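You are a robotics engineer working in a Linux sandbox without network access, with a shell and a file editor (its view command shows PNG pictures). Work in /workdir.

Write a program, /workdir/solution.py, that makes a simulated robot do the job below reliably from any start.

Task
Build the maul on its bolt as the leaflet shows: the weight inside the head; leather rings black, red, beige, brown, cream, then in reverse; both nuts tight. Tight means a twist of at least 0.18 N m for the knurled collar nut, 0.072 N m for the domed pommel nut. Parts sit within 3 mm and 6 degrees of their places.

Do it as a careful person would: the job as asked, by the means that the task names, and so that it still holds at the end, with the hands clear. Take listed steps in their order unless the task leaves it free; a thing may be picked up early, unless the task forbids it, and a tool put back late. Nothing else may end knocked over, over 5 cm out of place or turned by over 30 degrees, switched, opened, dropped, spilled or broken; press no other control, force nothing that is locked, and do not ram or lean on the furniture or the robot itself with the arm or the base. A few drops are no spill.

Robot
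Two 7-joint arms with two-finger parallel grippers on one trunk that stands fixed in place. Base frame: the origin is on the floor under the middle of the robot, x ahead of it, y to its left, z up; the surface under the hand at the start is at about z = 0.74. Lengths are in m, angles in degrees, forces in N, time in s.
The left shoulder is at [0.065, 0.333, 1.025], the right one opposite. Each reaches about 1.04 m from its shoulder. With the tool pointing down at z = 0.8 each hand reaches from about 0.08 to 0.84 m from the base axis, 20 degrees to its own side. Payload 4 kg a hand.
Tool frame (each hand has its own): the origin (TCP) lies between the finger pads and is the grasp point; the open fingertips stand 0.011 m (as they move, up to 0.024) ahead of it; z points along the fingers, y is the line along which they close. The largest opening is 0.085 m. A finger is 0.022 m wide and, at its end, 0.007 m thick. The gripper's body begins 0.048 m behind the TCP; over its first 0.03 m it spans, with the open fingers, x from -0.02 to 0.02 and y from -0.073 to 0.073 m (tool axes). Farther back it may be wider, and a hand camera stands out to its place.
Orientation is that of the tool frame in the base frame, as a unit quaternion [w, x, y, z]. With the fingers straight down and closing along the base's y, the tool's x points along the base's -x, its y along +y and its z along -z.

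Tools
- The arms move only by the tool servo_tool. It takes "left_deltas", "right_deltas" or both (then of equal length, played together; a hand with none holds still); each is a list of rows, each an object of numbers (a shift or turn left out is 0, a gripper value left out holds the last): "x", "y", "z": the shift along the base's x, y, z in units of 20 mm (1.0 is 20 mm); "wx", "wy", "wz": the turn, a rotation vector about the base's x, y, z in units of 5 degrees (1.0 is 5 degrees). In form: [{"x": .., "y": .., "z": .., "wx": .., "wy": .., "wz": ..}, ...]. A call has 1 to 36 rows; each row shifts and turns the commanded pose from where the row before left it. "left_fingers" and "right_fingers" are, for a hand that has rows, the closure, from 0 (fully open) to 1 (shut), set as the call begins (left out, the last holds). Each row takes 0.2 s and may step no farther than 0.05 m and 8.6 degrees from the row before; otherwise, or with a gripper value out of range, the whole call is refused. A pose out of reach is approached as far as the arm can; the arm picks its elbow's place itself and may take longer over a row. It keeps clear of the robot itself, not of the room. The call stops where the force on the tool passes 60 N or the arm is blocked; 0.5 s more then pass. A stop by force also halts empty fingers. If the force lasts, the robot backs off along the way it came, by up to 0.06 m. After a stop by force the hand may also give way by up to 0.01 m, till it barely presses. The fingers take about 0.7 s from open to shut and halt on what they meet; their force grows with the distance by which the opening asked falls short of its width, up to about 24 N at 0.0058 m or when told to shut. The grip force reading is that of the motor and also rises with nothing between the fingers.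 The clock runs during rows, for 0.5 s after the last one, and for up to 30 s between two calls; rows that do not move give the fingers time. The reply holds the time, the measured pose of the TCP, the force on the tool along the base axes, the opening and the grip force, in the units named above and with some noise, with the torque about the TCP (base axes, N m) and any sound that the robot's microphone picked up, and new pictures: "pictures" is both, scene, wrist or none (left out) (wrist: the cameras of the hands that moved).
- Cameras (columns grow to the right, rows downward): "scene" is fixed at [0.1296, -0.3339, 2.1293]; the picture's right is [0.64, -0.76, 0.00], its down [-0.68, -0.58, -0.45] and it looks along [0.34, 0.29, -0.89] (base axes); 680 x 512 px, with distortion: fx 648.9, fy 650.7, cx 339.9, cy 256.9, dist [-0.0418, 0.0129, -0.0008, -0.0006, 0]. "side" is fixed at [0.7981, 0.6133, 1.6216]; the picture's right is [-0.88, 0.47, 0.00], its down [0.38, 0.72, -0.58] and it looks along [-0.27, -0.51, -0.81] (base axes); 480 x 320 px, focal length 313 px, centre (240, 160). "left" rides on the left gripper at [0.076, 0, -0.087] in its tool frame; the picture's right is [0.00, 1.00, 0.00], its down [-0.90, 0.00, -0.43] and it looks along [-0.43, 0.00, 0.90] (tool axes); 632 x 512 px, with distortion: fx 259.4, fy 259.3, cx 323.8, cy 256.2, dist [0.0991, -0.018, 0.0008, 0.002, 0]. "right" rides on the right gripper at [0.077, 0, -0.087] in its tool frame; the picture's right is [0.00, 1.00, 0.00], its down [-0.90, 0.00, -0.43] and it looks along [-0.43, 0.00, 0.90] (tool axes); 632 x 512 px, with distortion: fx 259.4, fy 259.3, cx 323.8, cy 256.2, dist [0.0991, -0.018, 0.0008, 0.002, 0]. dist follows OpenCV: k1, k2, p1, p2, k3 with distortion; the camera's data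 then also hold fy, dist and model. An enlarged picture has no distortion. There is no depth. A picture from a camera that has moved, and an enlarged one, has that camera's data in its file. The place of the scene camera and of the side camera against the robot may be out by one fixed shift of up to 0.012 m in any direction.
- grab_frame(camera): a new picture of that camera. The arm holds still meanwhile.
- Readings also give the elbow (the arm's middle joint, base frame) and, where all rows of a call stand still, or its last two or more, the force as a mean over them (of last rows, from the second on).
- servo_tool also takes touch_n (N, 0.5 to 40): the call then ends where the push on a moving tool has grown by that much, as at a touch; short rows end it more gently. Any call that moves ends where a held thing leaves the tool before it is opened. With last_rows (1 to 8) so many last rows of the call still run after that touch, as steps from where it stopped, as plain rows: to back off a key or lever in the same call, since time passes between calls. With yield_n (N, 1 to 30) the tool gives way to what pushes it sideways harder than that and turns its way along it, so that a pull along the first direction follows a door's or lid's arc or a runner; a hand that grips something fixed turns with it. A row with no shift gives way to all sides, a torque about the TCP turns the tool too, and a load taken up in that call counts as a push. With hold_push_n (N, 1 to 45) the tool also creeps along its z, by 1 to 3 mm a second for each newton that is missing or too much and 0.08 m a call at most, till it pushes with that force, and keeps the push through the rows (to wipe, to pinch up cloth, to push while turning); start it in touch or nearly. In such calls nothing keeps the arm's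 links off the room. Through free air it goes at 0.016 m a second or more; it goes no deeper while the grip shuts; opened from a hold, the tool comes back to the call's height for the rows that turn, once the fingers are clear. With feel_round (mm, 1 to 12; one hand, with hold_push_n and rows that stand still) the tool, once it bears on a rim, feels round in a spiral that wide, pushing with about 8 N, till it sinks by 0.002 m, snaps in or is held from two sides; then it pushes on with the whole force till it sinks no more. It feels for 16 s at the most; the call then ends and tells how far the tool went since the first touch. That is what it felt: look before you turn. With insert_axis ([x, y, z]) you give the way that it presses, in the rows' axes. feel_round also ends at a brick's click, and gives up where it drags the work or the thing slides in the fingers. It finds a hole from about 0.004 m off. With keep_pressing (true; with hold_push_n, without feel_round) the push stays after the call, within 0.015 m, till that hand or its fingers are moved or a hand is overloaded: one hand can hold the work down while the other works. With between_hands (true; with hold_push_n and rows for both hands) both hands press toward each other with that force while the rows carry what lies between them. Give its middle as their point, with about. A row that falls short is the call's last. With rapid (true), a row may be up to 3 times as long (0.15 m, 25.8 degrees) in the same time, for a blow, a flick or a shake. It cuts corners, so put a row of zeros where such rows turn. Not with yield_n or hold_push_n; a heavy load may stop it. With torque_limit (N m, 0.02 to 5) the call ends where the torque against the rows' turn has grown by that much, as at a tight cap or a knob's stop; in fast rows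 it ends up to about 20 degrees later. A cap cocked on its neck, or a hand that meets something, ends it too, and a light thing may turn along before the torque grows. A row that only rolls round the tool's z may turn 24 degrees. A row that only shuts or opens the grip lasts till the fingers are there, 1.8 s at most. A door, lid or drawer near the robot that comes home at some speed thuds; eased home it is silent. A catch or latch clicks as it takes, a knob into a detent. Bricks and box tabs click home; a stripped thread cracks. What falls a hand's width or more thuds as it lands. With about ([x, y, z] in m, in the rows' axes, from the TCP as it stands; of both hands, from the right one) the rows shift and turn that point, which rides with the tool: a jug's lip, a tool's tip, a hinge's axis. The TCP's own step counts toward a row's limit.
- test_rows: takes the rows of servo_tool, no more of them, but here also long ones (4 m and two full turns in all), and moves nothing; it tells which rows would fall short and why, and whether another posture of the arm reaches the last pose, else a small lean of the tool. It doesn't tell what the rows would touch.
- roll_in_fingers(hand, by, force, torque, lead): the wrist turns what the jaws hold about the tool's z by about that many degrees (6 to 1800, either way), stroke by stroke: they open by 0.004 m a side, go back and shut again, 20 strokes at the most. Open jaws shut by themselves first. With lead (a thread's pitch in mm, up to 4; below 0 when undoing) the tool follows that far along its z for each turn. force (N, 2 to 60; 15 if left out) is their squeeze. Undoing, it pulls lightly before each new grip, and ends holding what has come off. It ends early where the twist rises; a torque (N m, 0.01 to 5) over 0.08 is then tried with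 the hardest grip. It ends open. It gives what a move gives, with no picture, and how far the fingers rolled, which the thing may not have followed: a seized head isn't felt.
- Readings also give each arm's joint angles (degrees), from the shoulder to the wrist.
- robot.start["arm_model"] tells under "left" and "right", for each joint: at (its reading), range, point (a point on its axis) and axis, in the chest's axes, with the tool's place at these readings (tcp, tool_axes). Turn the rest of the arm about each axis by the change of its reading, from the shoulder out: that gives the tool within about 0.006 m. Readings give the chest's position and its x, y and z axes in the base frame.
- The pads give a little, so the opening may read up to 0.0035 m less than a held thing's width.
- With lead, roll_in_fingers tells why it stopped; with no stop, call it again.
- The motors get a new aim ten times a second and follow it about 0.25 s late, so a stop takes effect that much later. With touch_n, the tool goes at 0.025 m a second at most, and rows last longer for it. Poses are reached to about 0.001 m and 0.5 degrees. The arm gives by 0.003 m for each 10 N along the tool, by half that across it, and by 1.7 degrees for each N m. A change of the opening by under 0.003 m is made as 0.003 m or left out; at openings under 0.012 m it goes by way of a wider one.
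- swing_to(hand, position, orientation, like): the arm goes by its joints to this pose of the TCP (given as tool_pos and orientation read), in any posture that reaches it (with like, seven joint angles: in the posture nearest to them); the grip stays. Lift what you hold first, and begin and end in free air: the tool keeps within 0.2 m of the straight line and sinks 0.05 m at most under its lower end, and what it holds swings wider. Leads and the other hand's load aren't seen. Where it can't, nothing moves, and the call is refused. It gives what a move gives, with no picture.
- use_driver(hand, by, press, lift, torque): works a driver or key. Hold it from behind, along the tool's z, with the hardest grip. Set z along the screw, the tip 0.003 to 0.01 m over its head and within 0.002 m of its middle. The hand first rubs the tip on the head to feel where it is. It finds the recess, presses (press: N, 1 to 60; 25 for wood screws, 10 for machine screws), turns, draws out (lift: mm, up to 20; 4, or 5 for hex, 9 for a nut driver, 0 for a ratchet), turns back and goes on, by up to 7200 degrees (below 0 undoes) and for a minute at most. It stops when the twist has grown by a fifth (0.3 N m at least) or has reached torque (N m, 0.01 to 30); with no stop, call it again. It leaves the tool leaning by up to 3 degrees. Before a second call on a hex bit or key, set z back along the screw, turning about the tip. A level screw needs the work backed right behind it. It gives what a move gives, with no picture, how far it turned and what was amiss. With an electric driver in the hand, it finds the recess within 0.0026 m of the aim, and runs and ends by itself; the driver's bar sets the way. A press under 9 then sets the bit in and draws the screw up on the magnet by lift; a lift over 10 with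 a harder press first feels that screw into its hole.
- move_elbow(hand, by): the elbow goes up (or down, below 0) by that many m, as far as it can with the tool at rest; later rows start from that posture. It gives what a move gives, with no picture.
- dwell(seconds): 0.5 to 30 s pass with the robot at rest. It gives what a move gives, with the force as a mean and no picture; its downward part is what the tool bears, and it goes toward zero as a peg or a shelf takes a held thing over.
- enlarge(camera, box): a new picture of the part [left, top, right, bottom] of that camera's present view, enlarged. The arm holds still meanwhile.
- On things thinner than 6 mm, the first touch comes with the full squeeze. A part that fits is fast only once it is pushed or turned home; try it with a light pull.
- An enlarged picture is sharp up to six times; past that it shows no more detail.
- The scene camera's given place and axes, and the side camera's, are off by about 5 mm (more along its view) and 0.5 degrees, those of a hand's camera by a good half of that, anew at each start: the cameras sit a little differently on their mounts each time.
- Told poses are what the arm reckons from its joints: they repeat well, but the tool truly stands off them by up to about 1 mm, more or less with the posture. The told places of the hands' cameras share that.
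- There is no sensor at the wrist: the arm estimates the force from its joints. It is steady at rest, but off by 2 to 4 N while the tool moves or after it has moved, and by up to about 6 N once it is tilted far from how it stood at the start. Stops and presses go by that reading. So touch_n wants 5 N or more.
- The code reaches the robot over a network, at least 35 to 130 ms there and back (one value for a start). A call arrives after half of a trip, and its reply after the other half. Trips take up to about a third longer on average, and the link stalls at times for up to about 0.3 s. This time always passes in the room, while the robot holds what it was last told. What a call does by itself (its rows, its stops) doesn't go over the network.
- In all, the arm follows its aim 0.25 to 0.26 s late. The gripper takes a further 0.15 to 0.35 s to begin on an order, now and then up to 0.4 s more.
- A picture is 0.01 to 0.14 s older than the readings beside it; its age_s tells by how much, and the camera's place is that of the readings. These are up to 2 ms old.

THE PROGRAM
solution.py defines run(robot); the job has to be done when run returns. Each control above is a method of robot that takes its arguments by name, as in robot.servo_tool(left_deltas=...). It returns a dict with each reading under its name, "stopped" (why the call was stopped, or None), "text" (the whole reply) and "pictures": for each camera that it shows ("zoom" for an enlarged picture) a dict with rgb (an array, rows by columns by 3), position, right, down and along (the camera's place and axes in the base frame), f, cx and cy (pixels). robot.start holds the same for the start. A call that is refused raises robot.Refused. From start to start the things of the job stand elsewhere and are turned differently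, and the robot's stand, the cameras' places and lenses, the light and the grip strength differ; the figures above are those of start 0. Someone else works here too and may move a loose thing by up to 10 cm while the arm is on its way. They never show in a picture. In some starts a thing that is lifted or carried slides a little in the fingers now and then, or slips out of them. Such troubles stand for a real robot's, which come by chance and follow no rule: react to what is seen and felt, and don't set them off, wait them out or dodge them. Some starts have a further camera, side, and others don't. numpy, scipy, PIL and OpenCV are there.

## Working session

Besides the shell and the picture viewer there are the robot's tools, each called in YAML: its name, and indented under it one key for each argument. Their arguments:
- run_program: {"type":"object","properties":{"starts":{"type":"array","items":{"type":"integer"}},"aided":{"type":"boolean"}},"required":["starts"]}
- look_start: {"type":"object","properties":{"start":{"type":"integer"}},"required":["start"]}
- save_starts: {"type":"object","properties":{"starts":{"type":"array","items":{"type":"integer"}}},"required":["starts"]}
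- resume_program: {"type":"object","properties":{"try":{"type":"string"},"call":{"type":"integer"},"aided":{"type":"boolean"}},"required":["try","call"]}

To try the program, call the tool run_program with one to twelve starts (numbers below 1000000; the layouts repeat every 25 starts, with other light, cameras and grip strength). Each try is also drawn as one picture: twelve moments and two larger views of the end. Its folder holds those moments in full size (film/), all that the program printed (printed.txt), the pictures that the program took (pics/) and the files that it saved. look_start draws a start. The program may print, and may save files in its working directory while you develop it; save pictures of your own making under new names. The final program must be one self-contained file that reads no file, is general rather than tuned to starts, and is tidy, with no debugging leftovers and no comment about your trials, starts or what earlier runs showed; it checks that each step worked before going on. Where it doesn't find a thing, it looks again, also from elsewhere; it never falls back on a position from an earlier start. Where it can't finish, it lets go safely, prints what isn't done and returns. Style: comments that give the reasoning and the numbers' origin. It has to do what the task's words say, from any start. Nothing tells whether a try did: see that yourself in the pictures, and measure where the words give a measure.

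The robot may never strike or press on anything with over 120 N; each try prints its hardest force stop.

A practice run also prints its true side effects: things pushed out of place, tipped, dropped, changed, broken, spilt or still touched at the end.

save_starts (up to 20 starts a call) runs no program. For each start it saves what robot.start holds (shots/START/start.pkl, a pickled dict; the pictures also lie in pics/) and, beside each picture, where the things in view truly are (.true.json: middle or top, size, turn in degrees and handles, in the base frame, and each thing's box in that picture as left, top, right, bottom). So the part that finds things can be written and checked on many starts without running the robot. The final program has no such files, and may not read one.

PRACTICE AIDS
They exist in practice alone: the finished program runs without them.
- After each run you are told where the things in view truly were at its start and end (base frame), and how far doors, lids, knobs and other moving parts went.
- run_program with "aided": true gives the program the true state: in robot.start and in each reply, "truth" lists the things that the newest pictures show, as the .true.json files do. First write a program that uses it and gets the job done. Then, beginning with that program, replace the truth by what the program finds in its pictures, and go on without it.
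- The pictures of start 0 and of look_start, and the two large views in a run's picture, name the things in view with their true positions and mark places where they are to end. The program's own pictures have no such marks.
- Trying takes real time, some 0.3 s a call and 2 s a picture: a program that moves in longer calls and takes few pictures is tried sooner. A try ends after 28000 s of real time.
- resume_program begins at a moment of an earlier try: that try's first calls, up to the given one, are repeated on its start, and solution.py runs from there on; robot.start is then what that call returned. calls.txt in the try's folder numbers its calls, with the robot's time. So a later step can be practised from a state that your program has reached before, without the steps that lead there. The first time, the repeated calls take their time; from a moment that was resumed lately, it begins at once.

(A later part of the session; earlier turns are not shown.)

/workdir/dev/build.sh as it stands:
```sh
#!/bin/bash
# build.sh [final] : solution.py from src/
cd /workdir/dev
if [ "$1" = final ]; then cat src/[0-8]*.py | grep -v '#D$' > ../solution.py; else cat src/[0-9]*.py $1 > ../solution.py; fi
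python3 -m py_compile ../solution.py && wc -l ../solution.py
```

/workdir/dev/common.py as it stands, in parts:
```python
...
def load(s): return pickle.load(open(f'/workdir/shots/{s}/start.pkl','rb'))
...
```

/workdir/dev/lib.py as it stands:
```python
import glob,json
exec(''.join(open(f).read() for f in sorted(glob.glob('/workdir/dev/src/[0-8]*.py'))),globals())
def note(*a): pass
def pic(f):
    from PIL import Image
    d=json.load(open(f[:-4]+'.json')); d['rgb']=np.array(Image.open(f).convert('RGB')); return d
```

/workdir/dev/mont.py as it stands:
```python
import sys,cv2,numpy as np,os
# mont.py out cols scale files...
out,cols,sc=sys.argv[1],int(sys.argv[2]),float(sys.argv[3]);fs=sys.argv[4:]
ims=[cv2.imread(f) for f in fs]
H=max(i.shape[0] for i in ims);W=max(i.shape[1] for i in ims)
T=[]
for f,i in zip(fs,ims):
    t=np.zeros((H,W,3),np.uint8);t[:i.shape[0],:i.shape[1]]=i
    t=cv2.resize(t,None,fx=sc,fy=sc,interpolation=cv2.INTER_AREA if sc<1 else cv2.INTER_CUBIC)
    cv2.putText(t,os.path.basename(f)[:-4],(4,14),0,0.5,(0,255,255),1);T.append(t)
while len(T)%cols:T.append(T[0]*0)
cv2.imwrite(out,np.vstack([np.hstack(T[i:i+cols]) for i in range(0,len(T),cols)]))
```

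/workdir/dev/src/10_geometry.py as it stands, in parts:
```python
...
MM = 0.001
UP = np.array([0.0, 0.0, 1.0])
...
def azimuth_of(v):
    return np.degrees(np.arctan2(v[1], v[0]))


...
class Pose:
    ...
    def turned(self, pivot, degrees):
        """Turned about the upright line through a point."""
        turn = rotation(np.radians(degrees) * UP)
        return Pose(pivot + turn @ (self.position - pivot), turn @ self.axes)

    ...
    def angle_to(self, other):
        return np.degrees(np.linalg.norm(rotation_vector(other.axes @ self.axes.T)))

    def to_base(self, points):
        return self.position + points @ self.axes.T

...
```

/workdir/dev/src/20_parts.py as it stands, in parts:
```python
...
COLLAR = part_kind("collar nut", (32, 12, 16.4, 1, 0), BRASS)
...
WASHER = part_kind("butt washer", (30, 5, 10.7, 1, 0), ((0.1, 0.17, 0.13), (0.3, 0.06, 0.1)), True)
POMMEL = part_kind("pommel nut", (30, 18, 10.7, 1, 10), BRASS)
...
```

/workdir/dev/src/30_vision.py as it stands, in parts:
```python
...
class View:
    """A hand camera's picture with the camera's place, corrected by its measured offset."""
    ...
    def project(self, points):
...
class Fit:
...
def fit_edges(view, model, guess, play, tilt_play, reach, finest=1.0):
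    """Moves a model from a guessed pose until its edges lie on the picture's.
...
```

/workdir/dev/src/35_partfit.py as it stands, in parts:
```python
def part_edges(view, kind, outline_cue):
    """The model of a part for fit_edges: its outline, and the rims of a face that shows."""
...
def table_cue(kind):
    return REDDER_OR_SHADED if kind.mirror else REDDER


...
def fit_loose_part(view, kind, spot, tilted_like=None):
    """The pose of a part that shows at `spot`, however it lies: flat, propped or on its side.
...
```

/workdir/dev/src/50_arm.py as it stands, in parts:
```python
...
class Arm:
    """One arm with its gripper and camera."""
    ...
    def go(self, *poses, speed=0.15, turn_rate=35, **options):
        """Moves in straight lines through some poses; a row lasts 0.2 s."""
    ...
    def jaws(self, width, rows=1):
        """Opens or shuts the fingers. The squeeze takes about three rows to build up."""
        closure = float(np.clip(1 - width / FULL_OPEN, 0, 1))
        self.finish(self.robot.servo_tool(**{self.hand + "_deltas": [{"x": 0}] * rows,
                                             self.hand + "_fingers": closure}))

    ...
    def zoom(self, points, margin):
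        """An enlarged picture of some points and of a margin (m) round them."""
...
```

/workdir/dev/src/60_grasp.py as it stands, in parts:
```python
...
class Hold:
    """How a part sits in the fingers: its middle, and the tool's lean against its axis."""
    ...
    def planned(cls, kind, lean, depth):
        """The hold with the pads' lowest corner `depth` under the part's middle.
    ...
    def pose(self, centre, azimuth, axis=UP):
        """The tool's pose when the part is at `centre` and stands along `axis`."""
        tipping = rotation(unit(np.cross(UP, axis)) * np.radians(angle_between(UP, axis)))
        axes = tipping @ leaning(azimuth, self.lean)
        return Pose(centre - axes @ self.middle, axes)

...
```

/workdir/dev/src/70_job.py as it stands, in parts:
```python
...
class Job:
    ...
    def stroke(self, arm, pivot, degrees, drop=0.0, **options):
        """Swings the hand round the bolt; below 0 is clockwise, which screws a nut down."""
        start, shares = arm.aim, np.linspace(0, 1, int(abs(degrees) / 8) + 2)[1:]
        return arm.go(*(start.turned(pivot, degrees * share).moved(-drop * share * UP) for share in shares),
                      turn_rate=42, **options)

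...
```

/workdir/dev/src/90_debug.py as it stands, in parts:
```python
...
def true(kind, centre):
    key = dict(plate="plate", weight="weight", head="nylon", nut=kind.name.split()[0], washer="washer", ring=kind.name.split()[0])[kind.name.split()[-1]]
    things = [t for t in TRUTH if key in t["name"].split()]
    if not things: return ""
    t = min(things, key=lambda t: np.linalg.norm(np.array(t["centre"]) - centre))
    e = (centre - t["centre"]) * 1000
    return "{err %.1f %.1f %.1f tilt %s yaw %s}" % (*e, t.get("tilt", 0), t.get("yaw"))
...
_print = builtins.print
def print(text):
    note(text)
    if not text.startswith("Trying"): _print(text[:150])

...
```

```bash
cd /workdir && for s in 6 7; do grep -E '^stroke' runs/023_start$s/log.txt | sed -n '1,3p;20,30p' | cut -c1-200; echo; done; grep -c miss runs/023_start6/log.txt; grep -E 'Trying|line up|on bolt|=====' runs/023_start6/log.txt | sed -n '/===== 4/,$p' | cut -c1-110 | head -24; sed -n '/===== 15/,$p' runs/023_start6/log.txt | head -5
```

```text
stroke 0 z 846.1 -0.16 held [-0.12] free [-0.05] {err 0.5 0.9 0.1 tilt 0 yaw -163.0} [626.5 -17.7 845.1] [0.3 0.5 4.3] 
stroke 1 z 845.6 -0.12 held [-0.12] free [-0.02] {err 0.5 0.9 0.6 tilt 0 yaw 107.0} [626.3 -19.3 845.5] [1.1 -0.2 4.3] 
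stroke 2 z 845.1 -0.17 held [-0.17] free [-0.21] {err 0.5 0.9 0.1 tilt 0 yaw 17.0} [626.1 -19.0 844.8] [0.7 0.5 4.0] 
stroke 19 z 836.6 -0.13 held [-0.13] free [-0.09] {err 0.5 0.9 0.6 tilt 0 yaw -68.0} [626.0 -19.1 836.9] [1.3 0.5 0.0] 
stroke 20 z 836.1 -0.07 held [-0.06] free [-0.14] {err 0.5 0.9 0.1 tilt 0 yaw -158.0} [626.3 -19.1 836.3] [0.5 -0.6 4.1] 
stroke 21 z 835.6 -0.2 held [-0.2, -0.22, -0.2] free [-0.18, -0.17, -0.14] {err 0.5 0.9 0.6 tilt 0 yaw 113.0} [626.2 -18.3 835.8] [1.3 0.4 3.6] 
stroke 22 z 835.1 -0.14 held [-0.14, -0.14, -0.13] free [-0.19, -0.22, -0.19] {err 0.5 0.9 0.1 tilt 0 yaw 23.0} [626.5 -18.3 835.2] [0.5 -1.6 4.1] 
stroke 23 z 834.6 -0.15 held [-0.07, -0.07, -0.07] free [-0.11, -0.1, -0.11] {err 0.5 0.9 0.6 tilt 0 yaw -66.0} [626.4 -18.5 834.8] [0.7 0.8 3.4] 
stroke 24 z 834.1 -0.06 held [-0.09, -0.08, -0.11] free [-0.24, -0.23, -0.23] {err 0.5 0.9 0.1 tilt 0 yaw -135.0} [626.0 -19.3 834.1] [1.2 1.2 4.6] 
stroke 25 z 834.0 0 held [-0.03, -0.05, -0.05] free [-0.14, -0.12, -0.14] {err 0.5 0.9 0.0 tilt 0 yaw -136.0} [626.5 -19.1 833.8] [-0.1 0.8 3.3] 
stroke 26 z 834.0 -0.09 held [-0.14, -0.15, -0.16] free [-0.17, -0.19, -0.19] {err 1.5 -0.1 0.0 tilt 0 yaw -138.0} [626.6 -18.7 833.2] [0.2 -0.4 2.8] 
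stroke 27 z 834.0 -0.01 held [-0.02, -0.02, -0.03] free [-0.28, -0.29, -0.28] {err 1.5 -0.1 0.0 tilt 0 yaw -140.0} [624.8 -19.9 835.0] [-2.3 -0.1 4.1] 
stroke 28 z 834.0 -0.07 held [-0.04, -0.04, -0.05] free [-0.2, -0.19, -0.19] {err 1.5 -0.1 0.0 tilt 0 yaw -141.0} [626.4 -19.2 834.3] [0.7 -2.3 3.3] 
stroke 29 z 834.0 -0.06 held [-0.02, -0.05, -0.05] free [-0.14, -0.15, -0.12] {err 4.5 -5.1 0.0 tilt 0 yaw -146.0} [625.5 -26.5 841.8] [-0.1 -6.6 9.2] 

stroke 0 z 846.3 -0.19 held [-0.19] free [-0.26] {err -1.1 -0.7 0.3 tilt 0 yaw 154.0} [623.3 -19.2 844.5] [1.4 -3.8 3.7] 
stroke 1 z 845.8 -0.17 held [-0.17] free [-0.23] {err -1.1 -0.7 0.8 tilt 0 yaw 63.0} [623.8 -21.1 845.3] [0.300 -0.300 1.100] 
stroke 2 z 845.3 -0.02 held [-0.04] free [-0.03] {err -1.1 -0.7 0.3 tilt 0 yaw -27.0} [623.8 -20.9 845.0] [-0.4 -1.4 0.9] 
stroke 19 z 836.8 -0.19 held [-0.19] free [-0.27] {err -1.1 -0.7 0.8 tilt 0 yaw -119.0} [624.0 -21.1 836.5] [-0.3 -0.3 0.5] 
stroke 20 z 836.3 -0.12 held [-0.08] free [-0.09] {err -1.1 -0.7 0.3 tilt 0 yaw 152.0} [624.1 -21.2 835.4] [0.200 0.200 1.000] 
stroke 21 z 835.8 -0.24 held [-0.24, -0.22, -0.22] free [-0.24, -0.24, -0.24] {err -1.1 -0.7 0.8 tilt 0 yaw 62.0} [624.1 -20.7 835.3] [1.2 -2.1 1.3] 
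stroke 22 z 835.3 -0.12 held [-0.12, -0.12, -0.12] free [-0.15, -0.15, -0.14] {err -1.1 -0.7 0.3 tilt 0 yaw -28.0} [624.4 -20.5 834.6] [-1.0 -0.5 0.5] 
stroke 23 z 834.8 -0.24 held [-0.28, -0.26, -0.26] free [-0.26, -0.26, -0.26] {err -1.1 -0.7 0.8 tilt 0 yaw -119.0} [624.0 -20.4 834.4] [1.4 -3.1 1.2] 
stroke 24 z 834.3 -0.17 held [-0.2, -0.19, -0.19] free [-0.29, -0.27, -0.28] {err -1.1 -0.7 0.3 tilt 0 yaw -166.0} [623.7 -20.9 833.6] [0.2 -1.9 3.0] 
stroke 25 z 834.0 -0.1 held [-0.14, -0.16, -0.14] free [-0.29, -0.27, -0.28] {err -1.1 -0.7 0.0 tilt 0 yaw -166.0} [624.2 -20.8 833.7] [0.8 -0.8 3.4] 
stroke 26 z 834.0 -0.15 held [-0.22, -0.24, -0.22] free [-0.25, -0.26, -0.25] {err -1.1 -0.7 0.0 tilt 0 yaw -167.0} [623.9 -21.4 833.7] [0.7 -2.0 4.5] 
stroke 27 z 834.0 -0.06 held [-0.09, -0.1, -0.09] free [-0.2, -0.21, -0.21] {err -1.1 -0.7 0.0 tilt 0 yaw -167.0} [623.6 -20.8 833.6] [-0.3 -0.5 4.0] 
stroke 28 z 834.0 -0.01 held [-0.07, -0.09, -0.08] free [-0.13, -0.12, -0.13] {err -1.1 -0.7 0.0 tilt 0 yaw -167.0} [623.8 -21.1 833.8] [0.8 -1.5 3.8] 
stroke 29 z 834.0 -0.05 held [-0.05, -0.08, -0.08] free [-0.26, -0.26, -0.25] {err -1.1 -0.7 0.0 tilt 0 yaw -168.0} [623.8 -20.7 834.0] [0.4 -2.2 4.3] 

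113
===== 4 collar nut 233.5 41.0
line up [0.0 0.0 -0.0] 50.5 0.807 tip [0.6 0.1 0.0] 0.945
on bolt [-0.2 -0.2 8.1] 0.124 {err 4.4 -6.3 8.1 tilt 0 yaw -145.0}
===== 5 black ring 657.5 248.6
line up [-0.0 0.0 -0.1] 35.3 0.847 tip [1.1 -0.3 0.0] 0.326
Trying again: the bolt's tip was not where it had been.
line up [0.0 0.0 -0.1] 35.3 0.847 tip [-0.6 0.2 0.0] 0.907
on bolt [-0.7 0.9 0.2] 0.591 {err -0.3 2.5 0.2 tilt 0 yaw -10.0}
===== 6 red ring 731.7 766.6
line up [-0.0 0.0 -0.0] 35.4 0.879 tip [0.4 0.2 0.0] 0.878
on bolt [0.4 0.6 0.2] 0.635 {err 0.6 1.0 0.2 tilt 0 yaw -154.0}
===== 7 beige ring 812.0 770.9
line up [0.0 0.0 0.0] 35.3 0.775 tip [-0.0 0.3 0.0] 0.928
on bolt [-0.1 0.4 0.7] 0.536 {err 0.3 2.0 0.7 tilt 0 yaw 60.0}
===== 8 brown ring 816.0 850.9
line up [-0.0 -0.0 -0.0] 35.3 0.841 tip [-0.3 0.1 0.0] 0.864
on bolt [-0.526 0.937 0.921] 0.589 {err -0.2 2.6 0.9 tilt 0 yaw -15.0}
===== 9 cream ring 816.0 895.8
line up [0.0 -0.0 0.1] 35.4 0.713 tip [-0.3 0.2 0.0] 0.934
on bolt [-0.790 0.035 1.111] 0.517 {err -0.4 2.7 1.1 tilt 0 yaw 121.0}
===== 10 cream ring 816.0 932.2
Trying again: the fingers shut to 0.0 mm on the cream ring.
line up [-0.0 0.0 -0.0] 35.4 0.682 tip [0.2 0.3 -0.0] 0.914
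on bolt [0.476 0.454 0.809] 0.441 {err 0.6 0.9 0.8 tilt 0 yaw -154.0}
===== 15 butt washer 1145.5 1107.0
checkpoint 15 step t 1145.5
identify butt washer [633.6 -359.5 742.5] 0 0.59 {err 4.6 2.5 -15.5 tilt 0 yaw -89.0}
identify butt washer [561.4 -46.9 755.1] 84.8 0.454 {err -67.6 315.1 -2.9 tilt 0 yaw -89.0}
identify butt washer [625.7 334.9 763.1] 89.5 0.437 {err -3.3 696.9 5.1 tilt 0 yaw -89.0}
```

```bash
cd /workdir && grep -n -E 'STOP' runs/023_start6/log.txt | head -5 | cut -c1-200; sed -n '/^stroke 24/,/===== 5/p' runs/023_start6/log.txt | cut -c1-80; echo; grep miss runs/023_start7/log.txt | awk '{print $NF}' | sort | uniq -c;  grep miss runs/023_start7/log.txt | sed 's/[][]/ /g' | awk '{d=sqrt($2*$2+$3*$3+$4*$4); if(d>1.3) print}' | head -20; grep -E 'checkpoint 4' runs/023_start7/log.txt; grep -c . runs/023_start7/calls.txt
```

```text
stroke 24 z 834.1 -0.06 held [-0.09, -0.08, -0.11] free [-0.24, -0.23, -0.23] {e
   miss [0.4 -0.6 0.7] 12 0.15
   miss [-0.618 -0.149 0.900] 12 0.15
stroke 25 z 834.0 0 held [-0.03, -0.05, -0.05] free [-0.14, -0.12, -0.14] {err 0
   miss [-0.8 0.4 0.3] 12 0.15
stroke 26 z 834.0 -0.09 held [-0.14, -0.15, -0.16] free [-0.17, -0.19, -0.19] {e
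   miss [-1.2 -0.1 -0.0] 12 0.15
stroke 27 z 834.0 -0.01 held [-0.02, -0.02, -0.03] free [-0.28, -0.29, -0.28] {e
   miss [-1.4 -1.1 0.6] 1 0.15
   miss [-0.5 0.2 0.5] 12 0.15
   miss [-1.5 -2.5 0.8] 12 0.15
stroke 28 z 834.0 -0.07 held [-0.04, -0.04, -0.05] free [-0.2, -0.19, -0.19] {er
   miss [-1.2 -7.4 8.1] 12 0.15
stroke 29 z 834.0 -0.06 held [-0.02, -0.05, -0.05] free [-0.14, -0.15, -0.12] {e
   miss [-0.9 -7.0 7.8] 1 0.15
   miss [0.3 -0.1 -0.8] 12 0.15
on bolt [-0.2 -0.2 8.1] 0.124 {err 4.4 -6.3 8.1 tilt 0 yaw -145.0}
===== 5 black ring 657.5 248.6

      7 0.008
     12 0.025
      7 0.05
      5 0.06
      6 0.08
     59 0.15
      7 0.22
   miss  0.2 -0.1 -1.5  5 0.22
   miss  1.3 0.9 1.1  12 0.15
   miss  0.8 1.4 0.6  12 0.15
   miss  0.3 0.2 1.4  12 0.15
   miss  0.6 1.3 -0.6  12 0.15
   miss  -0.4 0.2 -1.4  4 0.22
checkpoint 4 step t 246.0
checkpoint 4 screw t 302.8
773
```

```bash
cd /workdir && awk '$2>618 && $2<660' runs/023_start6/calls.txt | tr '\n' ';'; echo; awk '$2>300 && $2<304' runs/023_start7/calls.txt | tr '\n' ';';  grep -n enlarge runs/023_start7/calls.txt | awk '$2>480 && $2<660' | tr '\n' ';'
```

```text
410 618.8 s servo_tool;411 621.7 s servo_tool;412 623.1 s servo_tool;413 626.1 s servo_tool;414 627.0 s servo_tool;415 628.0 s servo_tool;416 629.0 s servo_tool;417 630.3 s servo_tool;418 631.3 s servo_tool;419 632.2 s servo_tool;420 632.3 s enlarge;421 633.1 s servo_tool;422 636.0 s servo_tool;423 637.9 s servo_tool;424 640.9 s servo_tool;425 641.8 s servo_tool;426 642.8 s servo_tool;427 643.8 s servo_tool;428 645.8 s servo_tool;429 646.7 s servo_tool;430 647.7 s servo_tool;431 647.7 s enlarge;432 648.5 s servo_tool;433 652.2 s servo_tool;434 653.6 s servo_tool;435 655.5 s servo_tool;436 657.5 s servo_tool;437 657.5 s enlarge;438 659.4 s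 servo_tool;
183 301.6 s servo_tool;184 302.8 s servo_tool;300:300 486.8 s enlarge;307:307 498.1 s enlarge;314:314 509.4 s enlarge;321:321 520.7 s enlarge;328:328 531.9 s enlarge;339:339 546.9 s enlarge;350:350 562.7 s enlarge;361:361 577.7 s enlarge;372:372 592.8 s enlarge;383:383 607.8 s enlarge;394:394 623.5 s enlarge;405:405 639.0 s enlarge;416:416 655.8 s enlarge;
```

```bash
cd /workdir && cat > solution.py <<'E'
import numpy as np
def run(robot):
    def show(tag,r): print(tag,r["left_tool_pos"],r["left_orientation"],"F",r["left_wrist_force"],"M",r["left_moment"],"w",r["left_gripper_width"],r["left_joint angles"],r["left_elbow"],r.get("stopped"))
    show("start",robot.start)
    print(robot.start["text"][:400])
    robot.grab_frame(camera="scene"); robot.grab_frame(camera="left")
    robot.enlarge(camera="scene",box=[240,220,400,340])
    try: robot.enlarge(camera="side",box=[120,40,360,200])
    except robot.Refused as e: print(e)
    show("open",robot.servo_tool(left_deltas=[{"x":0}]*3,left_fingers=0.5))
    show("wide",robot.servo_tool(left_deltas=[{"x":0}]*3,left_fingers=0.1))
    robot.grab_frame(camera="left")
    show("dwell",robot.dwell(seconds=3))
    for i in range(4): show("back",robot.servo_tool(left_deltas=[{"wz":0.5}]))
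E
```

```text
(no output)
```

resume_program:
  try: "023_start6"
  call: 424
  aided: true

```text
start 6: the program ran to its end; ended at 652 s after 12 calls; force stops 0; side effects: none; picture: runs/024_start6/film.png
truly, at the start (base frame, m): brass head plate middle [0.625, 0.325, 0.759], turned -90.0 degrees; nylon head middle [0.715, 0.325, 0.774], turned -90.0 degrees; brass head plate middle [0.715, 0.245, 0.759], turned -90.0 degrees; steel weight middle [0.57, 0.155, 0.774], turned 65.0 degrees; black leather ring middle [0.412, -0.362, 0.745], turned 12.0 degrees; red leather ring middle [0.371, 0.161, 0.745], turned 148.0 degrees; beige leather ring middle [0.622, -0.181, 0.753], turned 38.0 degrees; brown leather ring middle [0.668, 0.122, 0.753], turned 146.0 degrees; cream leather ring middle [0.684, -0.321, 0.753], turned 71.0 degrees; cream leather ring middle [0.536, 0.281, 0.753], turned -135.0 degrees; brown leather ring middle [0.519, -0.309, 0.753], turned -102.0 degrees; beige leather ring middle [0.717, -0.384, 0.753], turned -121.0 degrees; red leather ring middle [0.541, -0.374, 0.753], turned -20.0 degrees; black leather ring middle [0.353, 0.272, 0.745], turned 118.0 degrees; butt washer middle [0.629, -0.362, 0.758], turned -89.0 degrees; knurled collar nut middle [0.583, 0.225, 0.754], turned -84.0 degrees
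truly, at the end (base frame, m): brass head plate middle [0.621, -0.014, 0.767], turned -145.0 degrees; nylon head middle [0.621, -0.013, 0.796], turned -146.0 degrees; brass head plate middle [0.621, -0.013, 0.825], turned -140.0 degrees; steel weight middle [0.621, -0.013, 0.796], turned 27.0 degrees; black leather ring middle [0.412, -0.362, 0.745], turned 12.0 degrees; red leather ring middle [0.371, 0.161, 0.745], turned 148.0 degrees; beige leather ring middle [0.622, -0.181, 0.753], turned 38.0 degrees; brown leather ring middle [0.668, 0.122, 0.753], turned 146.0 degrees; cream leather ring middle [0.684, -0.321, 0.753], turned 71.0 degrees; cream leather ring middle [0.536, 0.281, 0.753], turned -135.0 degrees; brown leather ring middle [0.519, -0.309, 0.753], turned -102.0 degrees; beige leather ring middle [0.717, -0.384, 0.753], turned -121.0 degrees; red leather ring middle [0.541, -0.374, 0.753], turned -20.0 degrees; black leather ring middle [0.353, 0.272, 0.745], turned 118.0 degrees; butt washer middle [0.629, -0.362, 0.758], turned -89.0 degrees; knurled collar nut middle [0.621, -0.014, 0.834], turned -145.0 degrees
start [0.6248, -0.0201, 0.8633] [-0.24, -0.656, 0.676, -0.234] F [-0.1, -6.7, 9.0] M [-0.71, 0.2, -0.06] w 0.0096 [-6.8, 62.2, -48.6, 71.3, 5.5, 45.2, 71.7] [0.426, 0.3812, 1.2249] None
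t: 640.9
left_tool_pos: [0.6248, -0.0201, 0.8633]
left_orientation: [-0.24, -0.656, 0.676, -0.234]
left_wrist_force: [-0.1, -6.7, 9.0]
left_moment: [-0.71, 0.2, -0.06]
left_gripper_width: 0.0096
left_grasp_force: 37.9
left_joint angles: [-6.8, 62.2, -48.6, 71.3, 5.5, 45.2, 71.7]
left_elbow: [0.426, 0.3812, 1.2249]
right_tool_pos: [0.4, -0.3591, 1.05]
right_orientation: [0.0, 0.995, -0.001, 0.104]

open [0.6252, -0.0198, 0.8632] [-0.241, -0.657, 0.675, -0.234] F [0.8, 1.2, 1.9] M [-0.13, 0.01, -0.11] w 0.0425 [-6.8, 62.2, -48.7, 71.3, 5.5, 45.2, 71.6] [0.427, 0.3811, 1.225] None
wide [0.6251, -0.0198, 0.8632] [-0.241, -0.657, 0.675, -0.234] F [0.8, 1.2, 1.8] M [-0.13, 0.03, -0.1] w 0.0763 [-6.8, 62.2, -48.7, 71.3, 5.5, 45.2, 71.6] [0.427, 0.3811, 1.225] None
dwell [0.6251, -0.0198, 0.8631] [-0.241, -0.657, 0.675, -0.234] F [0.8, 1.3, 1.9] M [-0.13, 0.04, -0.11] w 0.0763 [-6.8, 62.2, -48.7, 71.3, 5.5, 45.2, 71.6] [0.427, 0.3811, 1.225] None
back [0.6258, -0.0119, 0.8551] [0.228, 0.671, -0.666, 0.233] F [2.8, 0.6, 1.2] M [-0.11, 0.22, -0.23] w 0.0763 [-6.9, 61.2, -47.2, 73.6, 5.8, 42.5, 69.8] [0.4229, 0.382, 1.232] None
back [0.6262, -0.0125, 0.8556] [0.223, 0.686, -0.65, 0.237] F [1.3, 1.3, 1.1] M [-0.25, 0.11, -0.15] w 0.0763 [-6.9, 60.2, -46.4, 75.5, 5.3, 39.8, 67.7] [0.419, 0.381, 1.238] None
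back [0.6258, -0.0127, 0.8555] [0.218, 0.699, -0.636, 0.242] F [0.9, 1.0, 0.7] M [-0.22, 0.04, -0.14] w 0.0763 [-6.8, 59.2, -45.7, 77.4, 4.8, 37.2, 65.8] [0.4161, 0.38, 1.244] None
back [0.6263, -0.0125, 0.8556] [0.213, 0.714, -0.619, 0.246] F [1.1, 0.0, 1.5] M [0.0, 0.11, -0.09] w 0.0763 [-6.6, 58.1, -44.8, 79.3, 4.2, 34.4, 63.6] [0.412, 0.3778, 1.251] None
```

```bash
cd /workdir/dev && cat > x1.py <<'E'

def run(robot):
    class R:
        start=robot.start
    arm=Arm(robot,"left")
    def show(tag):
        r=arm.reply; _print(tag,np.round((arm.pose.position-arm.aim.position)*1000,1),round(arm.pose.angle_to(arm.aim),1),"F",r["left_wrist_force"],"M",r["left_moment"],"w",r["left_gripper_width"],np.round(arm.joints).astype(int),(r.get("stopped") or "")[:40])
    hold=Hold.planned(COLLAR,38,4*MM)
    c=arm.pose.to_base(hold.middle); _print(c, azimuth_of(arm.pose.axes[:,2]))
    show("start")
    pivot=np.array([0.6263,-0.0189,0.834])
    arm.jaws(0,2); show("shut")
    for i in range(6):
        Job.stroke(None,arm,pivot,-15); show(i)
    arm.jaws(0.042,2); show("open")
    for L in (0.1,0.15,0.2,0.3,0.4,0.6):
        for shut in (0,1):
            Job.stroke(None,arm,pivot,30); Job.stroke(None,arm,pivot,-8)
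            if shut: arm.jaws(0,3)
            p0=arm.pose; m0=arm.twist; start=arm.aim
            arm.go(*[start.turned(pivot,-2*i) for i in range(1,12)],torque_limit=L)
            _print("L",L,"shut",shut,"turned",round(p0.angle_to(arm.pose),1),"stop",bool(arm.reply["stopped"]),"M",m0,arm.twist,"w",arm.width)
            arm.jaws(0.042,2); arm.go(start.turned(pivot,-22))
    arm.zoom(pivot,0.03); _print(true(COLLAR,pivot))
E
./build.sh x1.py
```

```text
1505 ../solution.py
```

resume_program:
  try: "023_start6"
  call: 422
  aided: true

```text
start 6: the program ran to its end; ended at 737 s after 76 calls; force stops 0; side effects: none; picture: runs/025_start6/film.png
truly, at the start (base frame, m): brass head plate middle [0.625, 0.325, 0.759], turned -90.0 degrees; nylon head middle [0.715, 0.325, 0.774], turned -90.0 degrees; brass head plate middle [0.715, 0.245, 0.759], turned -90.0 degrees; steel weight middle [0.57, 0.155, 0.774], turned 65.0 degrees; black leather ring middle [0.412, -0.362, 0.745], turned 12.0 degrees; red leather ring middle [0.371, 0.161, 0.745], turned 148.0 degrees; beige leather ring middle [0.622, -0.181, 0.753], turned 38.0 degrees; brown leather ring middle [0.668, 0.122, 0.753], turned 146.0 degrees; cream leather ring middle [0.684, -0.321, 0.753], turned 71.0 degrees; cream leather ring middle [0.536, 0.281, 0.753], turned -135.0 degrees; brown leather ring middle [0.519, -0.309, 0.753], turned -102.0 degrees; beige leather ring middle [0.717, -0.384, 0.753], turned -121.0 degrees; red leather ring middle [0.541, -0.374, 0.753], turned -20.0 degrees; black leather ring middle [0.353, 0.272, 0.745], turned 118.0 degrees; butt washer middle [0.629, -0.362, 0.758], turned -89.0 degrees; knurled collar nut middle [0.583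, 0.225, 0.754], turned -84.0 degrees
truly, at the end (base frame, m): brass head plate middle [0.62, -0.008, 0.767], turned -147.0 degrees; nylon head middle [0.62, -0.007, 0.796], turned -148.0 degrees; brass head plate middle [0.62, -0.008, 0.825], turned -142.0 degrees; steel weight middle [0.62, -0.008, 0.796], turned 25.0 degrees; black leather ring middle [0.412, -0.362, 0.745], turned 12.0 degrees; red leather ring middle [0.371, 0.161, 0.745], turned 148.0 degrees; beige leather ring middle [0.622, -0.181, 0.753], turned 38.0 degrees; brown leather ring middle [0.668, 0.122, 0.753], turned 146.0 degrees; cream leather ring middle [0.684, -0.321, 0.753], turned 71.0 degrees; cream leather ring middle [0.536, 0.281, 0.753], turned -135.0 degrees; brown leather ring middle [0.519, -0.309, 0.753], turned -102.0 degrees; beige leather ring middle [0.717, -0.384, 0.753], turned -121.0 degrees; red leather ring middle [0.541, -0.374, 0.753], turned -20.0 degrees; black leather ring middle [0.353, 0.272, 0.745], turned 118.0 degrees; butt washer middle [0.629, -0.362, 0.758], turned -89.0 degrees; knurled collar nut middle [0.62, -0.009, 0.834], turned -148.0 degrees
[ 0.62582159 -0.01969549  0.83445696] -2.1422914872590795
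start [0. 0. 0.] 0.0 F [0.5, -0.9, -0.2] M [0.09, 0.03, 0.11] w 0.0415 [ 71  51  48  95 -37  17 -11] 
shut [-0.3  0.4 -0.8] 0.3 F [0.0, -1.8, 0.3] M [0.24, 0.06, 0.19] w 0.0317 [ 71  51  48  95 -37  17 -11] 
0 [ 2.1 -0.7 -0.6] 0.7 F [3.2, -2.8, 0.2] M [-0.17, -0.16, 0.3] w 0.0319 [ 54  43  26 100 -32   5   7] 
1 [ 1.2 -0.7 -0.1] 0.6 F [2.0, -3.7, 1.0] M [0.03, -0.02, 0.31] w 0.0319 [ 32  40   0 101 -22   0  21] 
2 [ 1.1 -2.2  0.5] 0.9 F [3.2, -4.4, 0.5] M [-0.25, 0.12, 0.25] w 0.0317 [ 13  43 -20  99 -11   3  33] 
3 [-0.5 -2.4  1.4] 0.9 F [1.2, -4.0, 1.6] M [-0.37, 0.13, 0.07] w 0.0312 [  0  49 -34  93  -3  14  46] 
4 [ 0.1 -6.7  6.9] 1.7 F [2.2, -9.2, 8.0] M [-0.64, 0.05, -0.14] w 0.0091 [ -7  56 -44  84   2  28  60] 
5 [-1.4 -5.9  6.8] 1.4 F [-0.4, -5.0, 7.8] M [-0.6, 0.26, 0.0] w 0.0096 [ -7  62 -49  72   6  45  72] 
open [-1.2 -5.9  6.8] 1.4 F [1.2, 1.4, 0.7] M [-0.15, 0.07, -0.13] w 0.042 [ -7  62 -49  72   6  45  72] 
L 0.1 shut 0 turned 21.9 stop False M -0.2 -0.2 w 0.042
L 0.1 shut 1 turned 1.2 stop True M -0.11 -0.23 w 0.0317
L 0.15 shut 0 turned 22.0 stop False M 0.0 -0.28 w 0.042
L 0.15 shut 1 turned 1.0 stop True M -0.13 -0.12 w 0.0317
L 0.2 shut 0 turned 22.0 stop False M -0.02 -0.11 w 0.042
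L 0.2 shut 1 turned 2.0 stop True M -0.11 -0.05 w 0.0307
L 0.3 shut 0 turned 22.2 stop False M -0.11 -0.23 w 0.0425
L 0.3 shut 1 turned 3.8 stop True M -0.12 -0.04 w 0.0312
L 0.4 shut 0 turned 21.8 stop False M -0.15 -0.17 w 0.0415
L 0.4 shut 1 turned 2.3 stop True M -0.29 -0.11 w 0.0312
L 0.6 shut 0 turned 22.0 stop False M -0.04 -0.23 w 0.0415
L 0.6 shut 1 turned 21.9 stop False M -0.31 0.08 w 0.0096
{err 6.3 -9.9 0.0 tilt 0 yaw -148.0}
```

```bash
cd /workdir && sed -n '/===== 15/,$p' runs/023_start7/log.txt | head -4; python3 - <<'E'
import json,glob,sys
sys.path.insert(0,'dev')
from lib import *
out=[]
for run,w in (('023_start6',[.629,-.362,.7585]),('023_start7',[.625,-.365,.7585])):
    for f in sorted(glob.glob(f'runs/{run}/pics/*zoom.png'),key=lambda f:int(f.split('/')[-1].split('_')[0])):
        d=json.load(open(f[:-4]+'.json')); d['rgb']=np.zeros((4,4,3)); v=View(d)
        for name,p in (('w',w),('p',np.array(w)+[.05,.1,0])):
            q=v.project(np.array(p))
            if np.linalg.norm(q-[316,256])<(100 if name=='w' else 250): print(f,name,q.round())
E
```

```text
===== 15 butt washer 1147.2 1114.7
checkpoint 15 step t 1147.2
identify butt washer [626.1 -363.6 742.5] 0 0.62 {err 1.1 1.4 -15.5 tilt 0 yaw -90.0}
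identify butt washer [583.6 33.2 762.4] 68.5 0.364 {err -41.4 398.2 4.4 tilt 0 yaw -90.0}
runs/023_start6/pics/022_zoom.png p [359.  83.]
runs/023_start6/pics/185_zoom.png p [346. 189.]
runs/023_start6/pics/640_zoom.png p [100. 277.]
runs/023_start6/pics/665_zoom.png w [329. 269.]
runs/023_start6/pics/814_zoom.png w [333. 267.]
runs/023_start7/pics/023_zoom.png p [358.  84.]
runs/023_start7/pics/188_zoom.png p [490. 267.]
runs/023_start7/pics/549_zoom.png p [491. 308.]
runs/023_start7/pics/629_zoom.png w [324. 249.]
runs/023_start7/pics/770_zoom.png w [319. 252.]
```

```bash
cd /workdir && P=runs/023_start; python3 dev/mont.py view/m.png 3 0.7 ${P}6/pics/814_zoom.png ${P}7/pics/770_zoom.png ${P}6/pics/185_zoom.png ${P}7/pics/188_zoom.png ${P}7/pics/629_zoom.png ${P}6/pics/813_right.png
```

```text
(no output)
```

View /workdir/view/m.png

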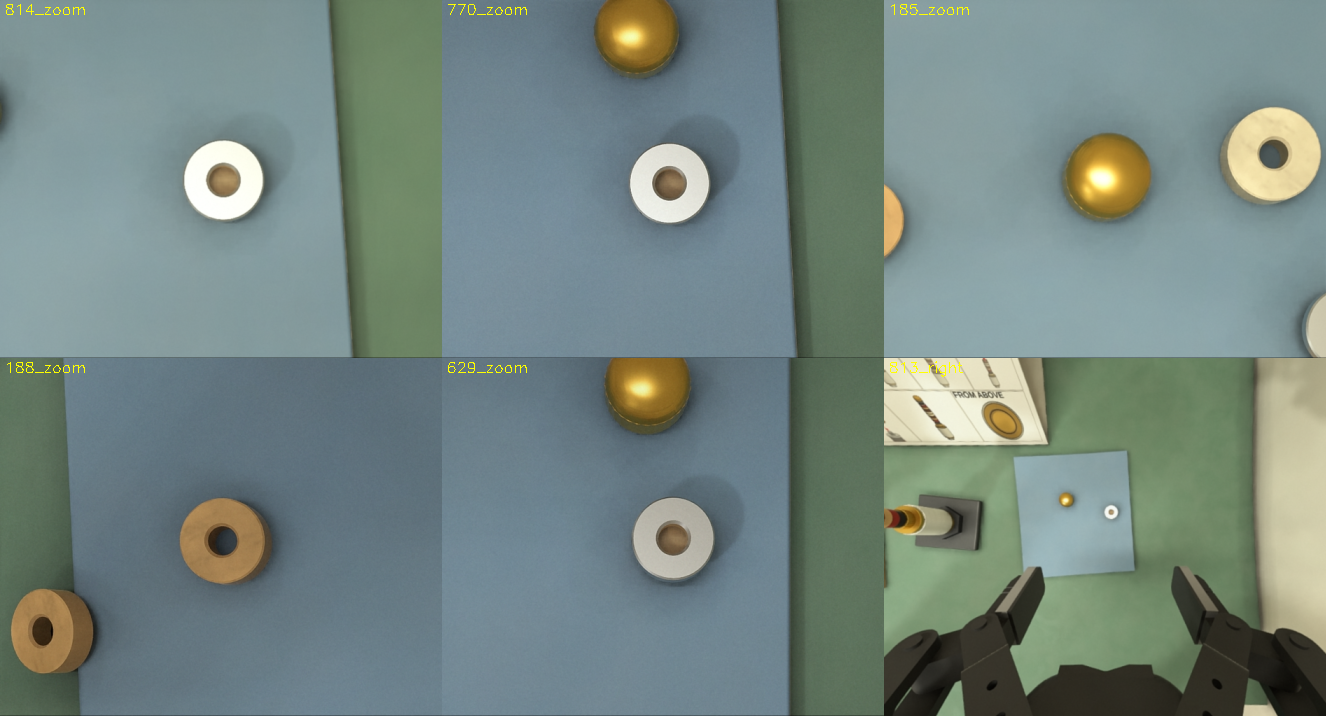

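```bash
cd /workdir && cat > dev/t17.py <<'E'
from lib import *
import dataclasses
offs={'6':[.9,.2,-1.05],'7':[-2.85,-1.6,1.2]}
for s,n,w in (('6',814,[.629,-.362,.7585]),('6',665,[.629,-.362,.7585]),('7',770,[.625,-.365,.7585]),('7',629,[.625,-.365,.7585])):
    v=View(pic(f'../runs/023_start{s}/pics/{n}_zoom.png'),np.array(offs[s])*MM); out=[]
    for d in (28,28.5,29,29.5,30,30.5):
        k=dataclasses.replace(WASHER,diameter=d*MM)
        g=Fit(np.array(w),UP)
        f=fit_edges(v,part_edges(v,k,table_cue(k)),g,[.01,.01,1e-4],.3,4*MM)
        out.append(round(f.score,2))
    print(s,n,*out,np.round((f.centre-w)*1000,1))
v=View(pic('../runs/023_start6/pics/185_zoom.png'),np.array(offs['6'])*MM)
for d in (28,29,30,31,32,33):
    out=[]
    for h,dome in ((18,10),(18,14),(18,6),(22,10),(22,14)):
        k=dataclasses.replace(POMMEL,diameter=d*MM,height=h*MM,dome=dome*MM)
        f=fit_loose_part(v,k,np.array([.664,-.262,.748]),UP); out.append((round(f.score,2),round(f.centre[2]*1000)))
    print(d,*[(float(a),b) for a,b in out])
E
cd dev; OMP_NUM_THREADS=1 python3 t17.py; cd ..; python3 - <<'E'
import sys; sys.path.insert(0,'/workdir/dev')
import json,glob
for f in sorted(glob.glob('/workdir/shots/*/pics/*.true.json')):
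    for t in (lambda d: d if isinstance(d,list) else d.get('things',[]))(json.load(open(f))):
        if 'pommel' in t['name'] or ('washer' in t['name'] and '/0/' in f): print(f.split('/')[3],t); 
E
```

```text
6 814 0.41 0.54 0.61 0.57 0.52 0.44 [ 2.2  2.7 -0. ]
6 665 0.4 0.55 0.65 0.6 0.53 0.43 [ 2.  3. -0.]
7 770 0.45 0.59 0.64 0.59 0.54 0.45 [-1.4  1.6 -0. ]
7 629 0.37 0.52 0.57 0.55 0.51 0.42 [-1.4  1.7 -0. ]
28 (0.38, 765) (0.43, 749) (0.53, 765) (0.51, 767) (0.4, 767)
29 (0.55, 765) (0.47, 765) (0.5, 749) (0.54, 760) (0.51, 759)
30 (0.55, 757) (0.64, 765) (0.69, 765) (0.62, 767) (0.56, 760)
31 (0.63, 765) (0.64, 757) (0.7, 749) (0.69, 751) (0.69, 759)
32 (0.7, 749) (0.58, 757) (0.63, 751) (0.63, 754) (0.7, 751)
33 (0.49, 752) (0.6, 749) (0.31, 751) (0.34, 755) (0.47, 754)
0 {'name': 'butt washer', 'centre': [0.625, -0.315, 0.758], 'size': [0.03, 0.03, 0.005], 'yaw': -90.0, 'tilt': 0, 'foot_top_z': [0.756, 0.761]}
0 {'name': 'butt washer', 'centre': [0.625, -0.315, 0.758], 'size': [0.03, 0.03, 0.005], 'yaw': -90.0, 'tilt': 0, 'foot_top_z': [0.756, 0.761], 'box': [222, 271, 239, 285]}
0 {'name': 'butt washer', 'centre': [0.625, -0.315, 0.758], 'size': [0.03, 0.03, 0.005], 'yaw': -90.0, 'tilt': 0, 'foot_top_z': [0.756, 0.761], 'box': [477, 378, 492, 393]}
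0 {'name': 'butt washer', 'centre': [0.625, -0.315, 0.758], 'size': [0.03, 0.03, 0.005], 'yaw': -90.0, 'tilt': 0, 'foot_top_z': [0.756, 0.761], 'box': [167, 98, 175, 104]}
```

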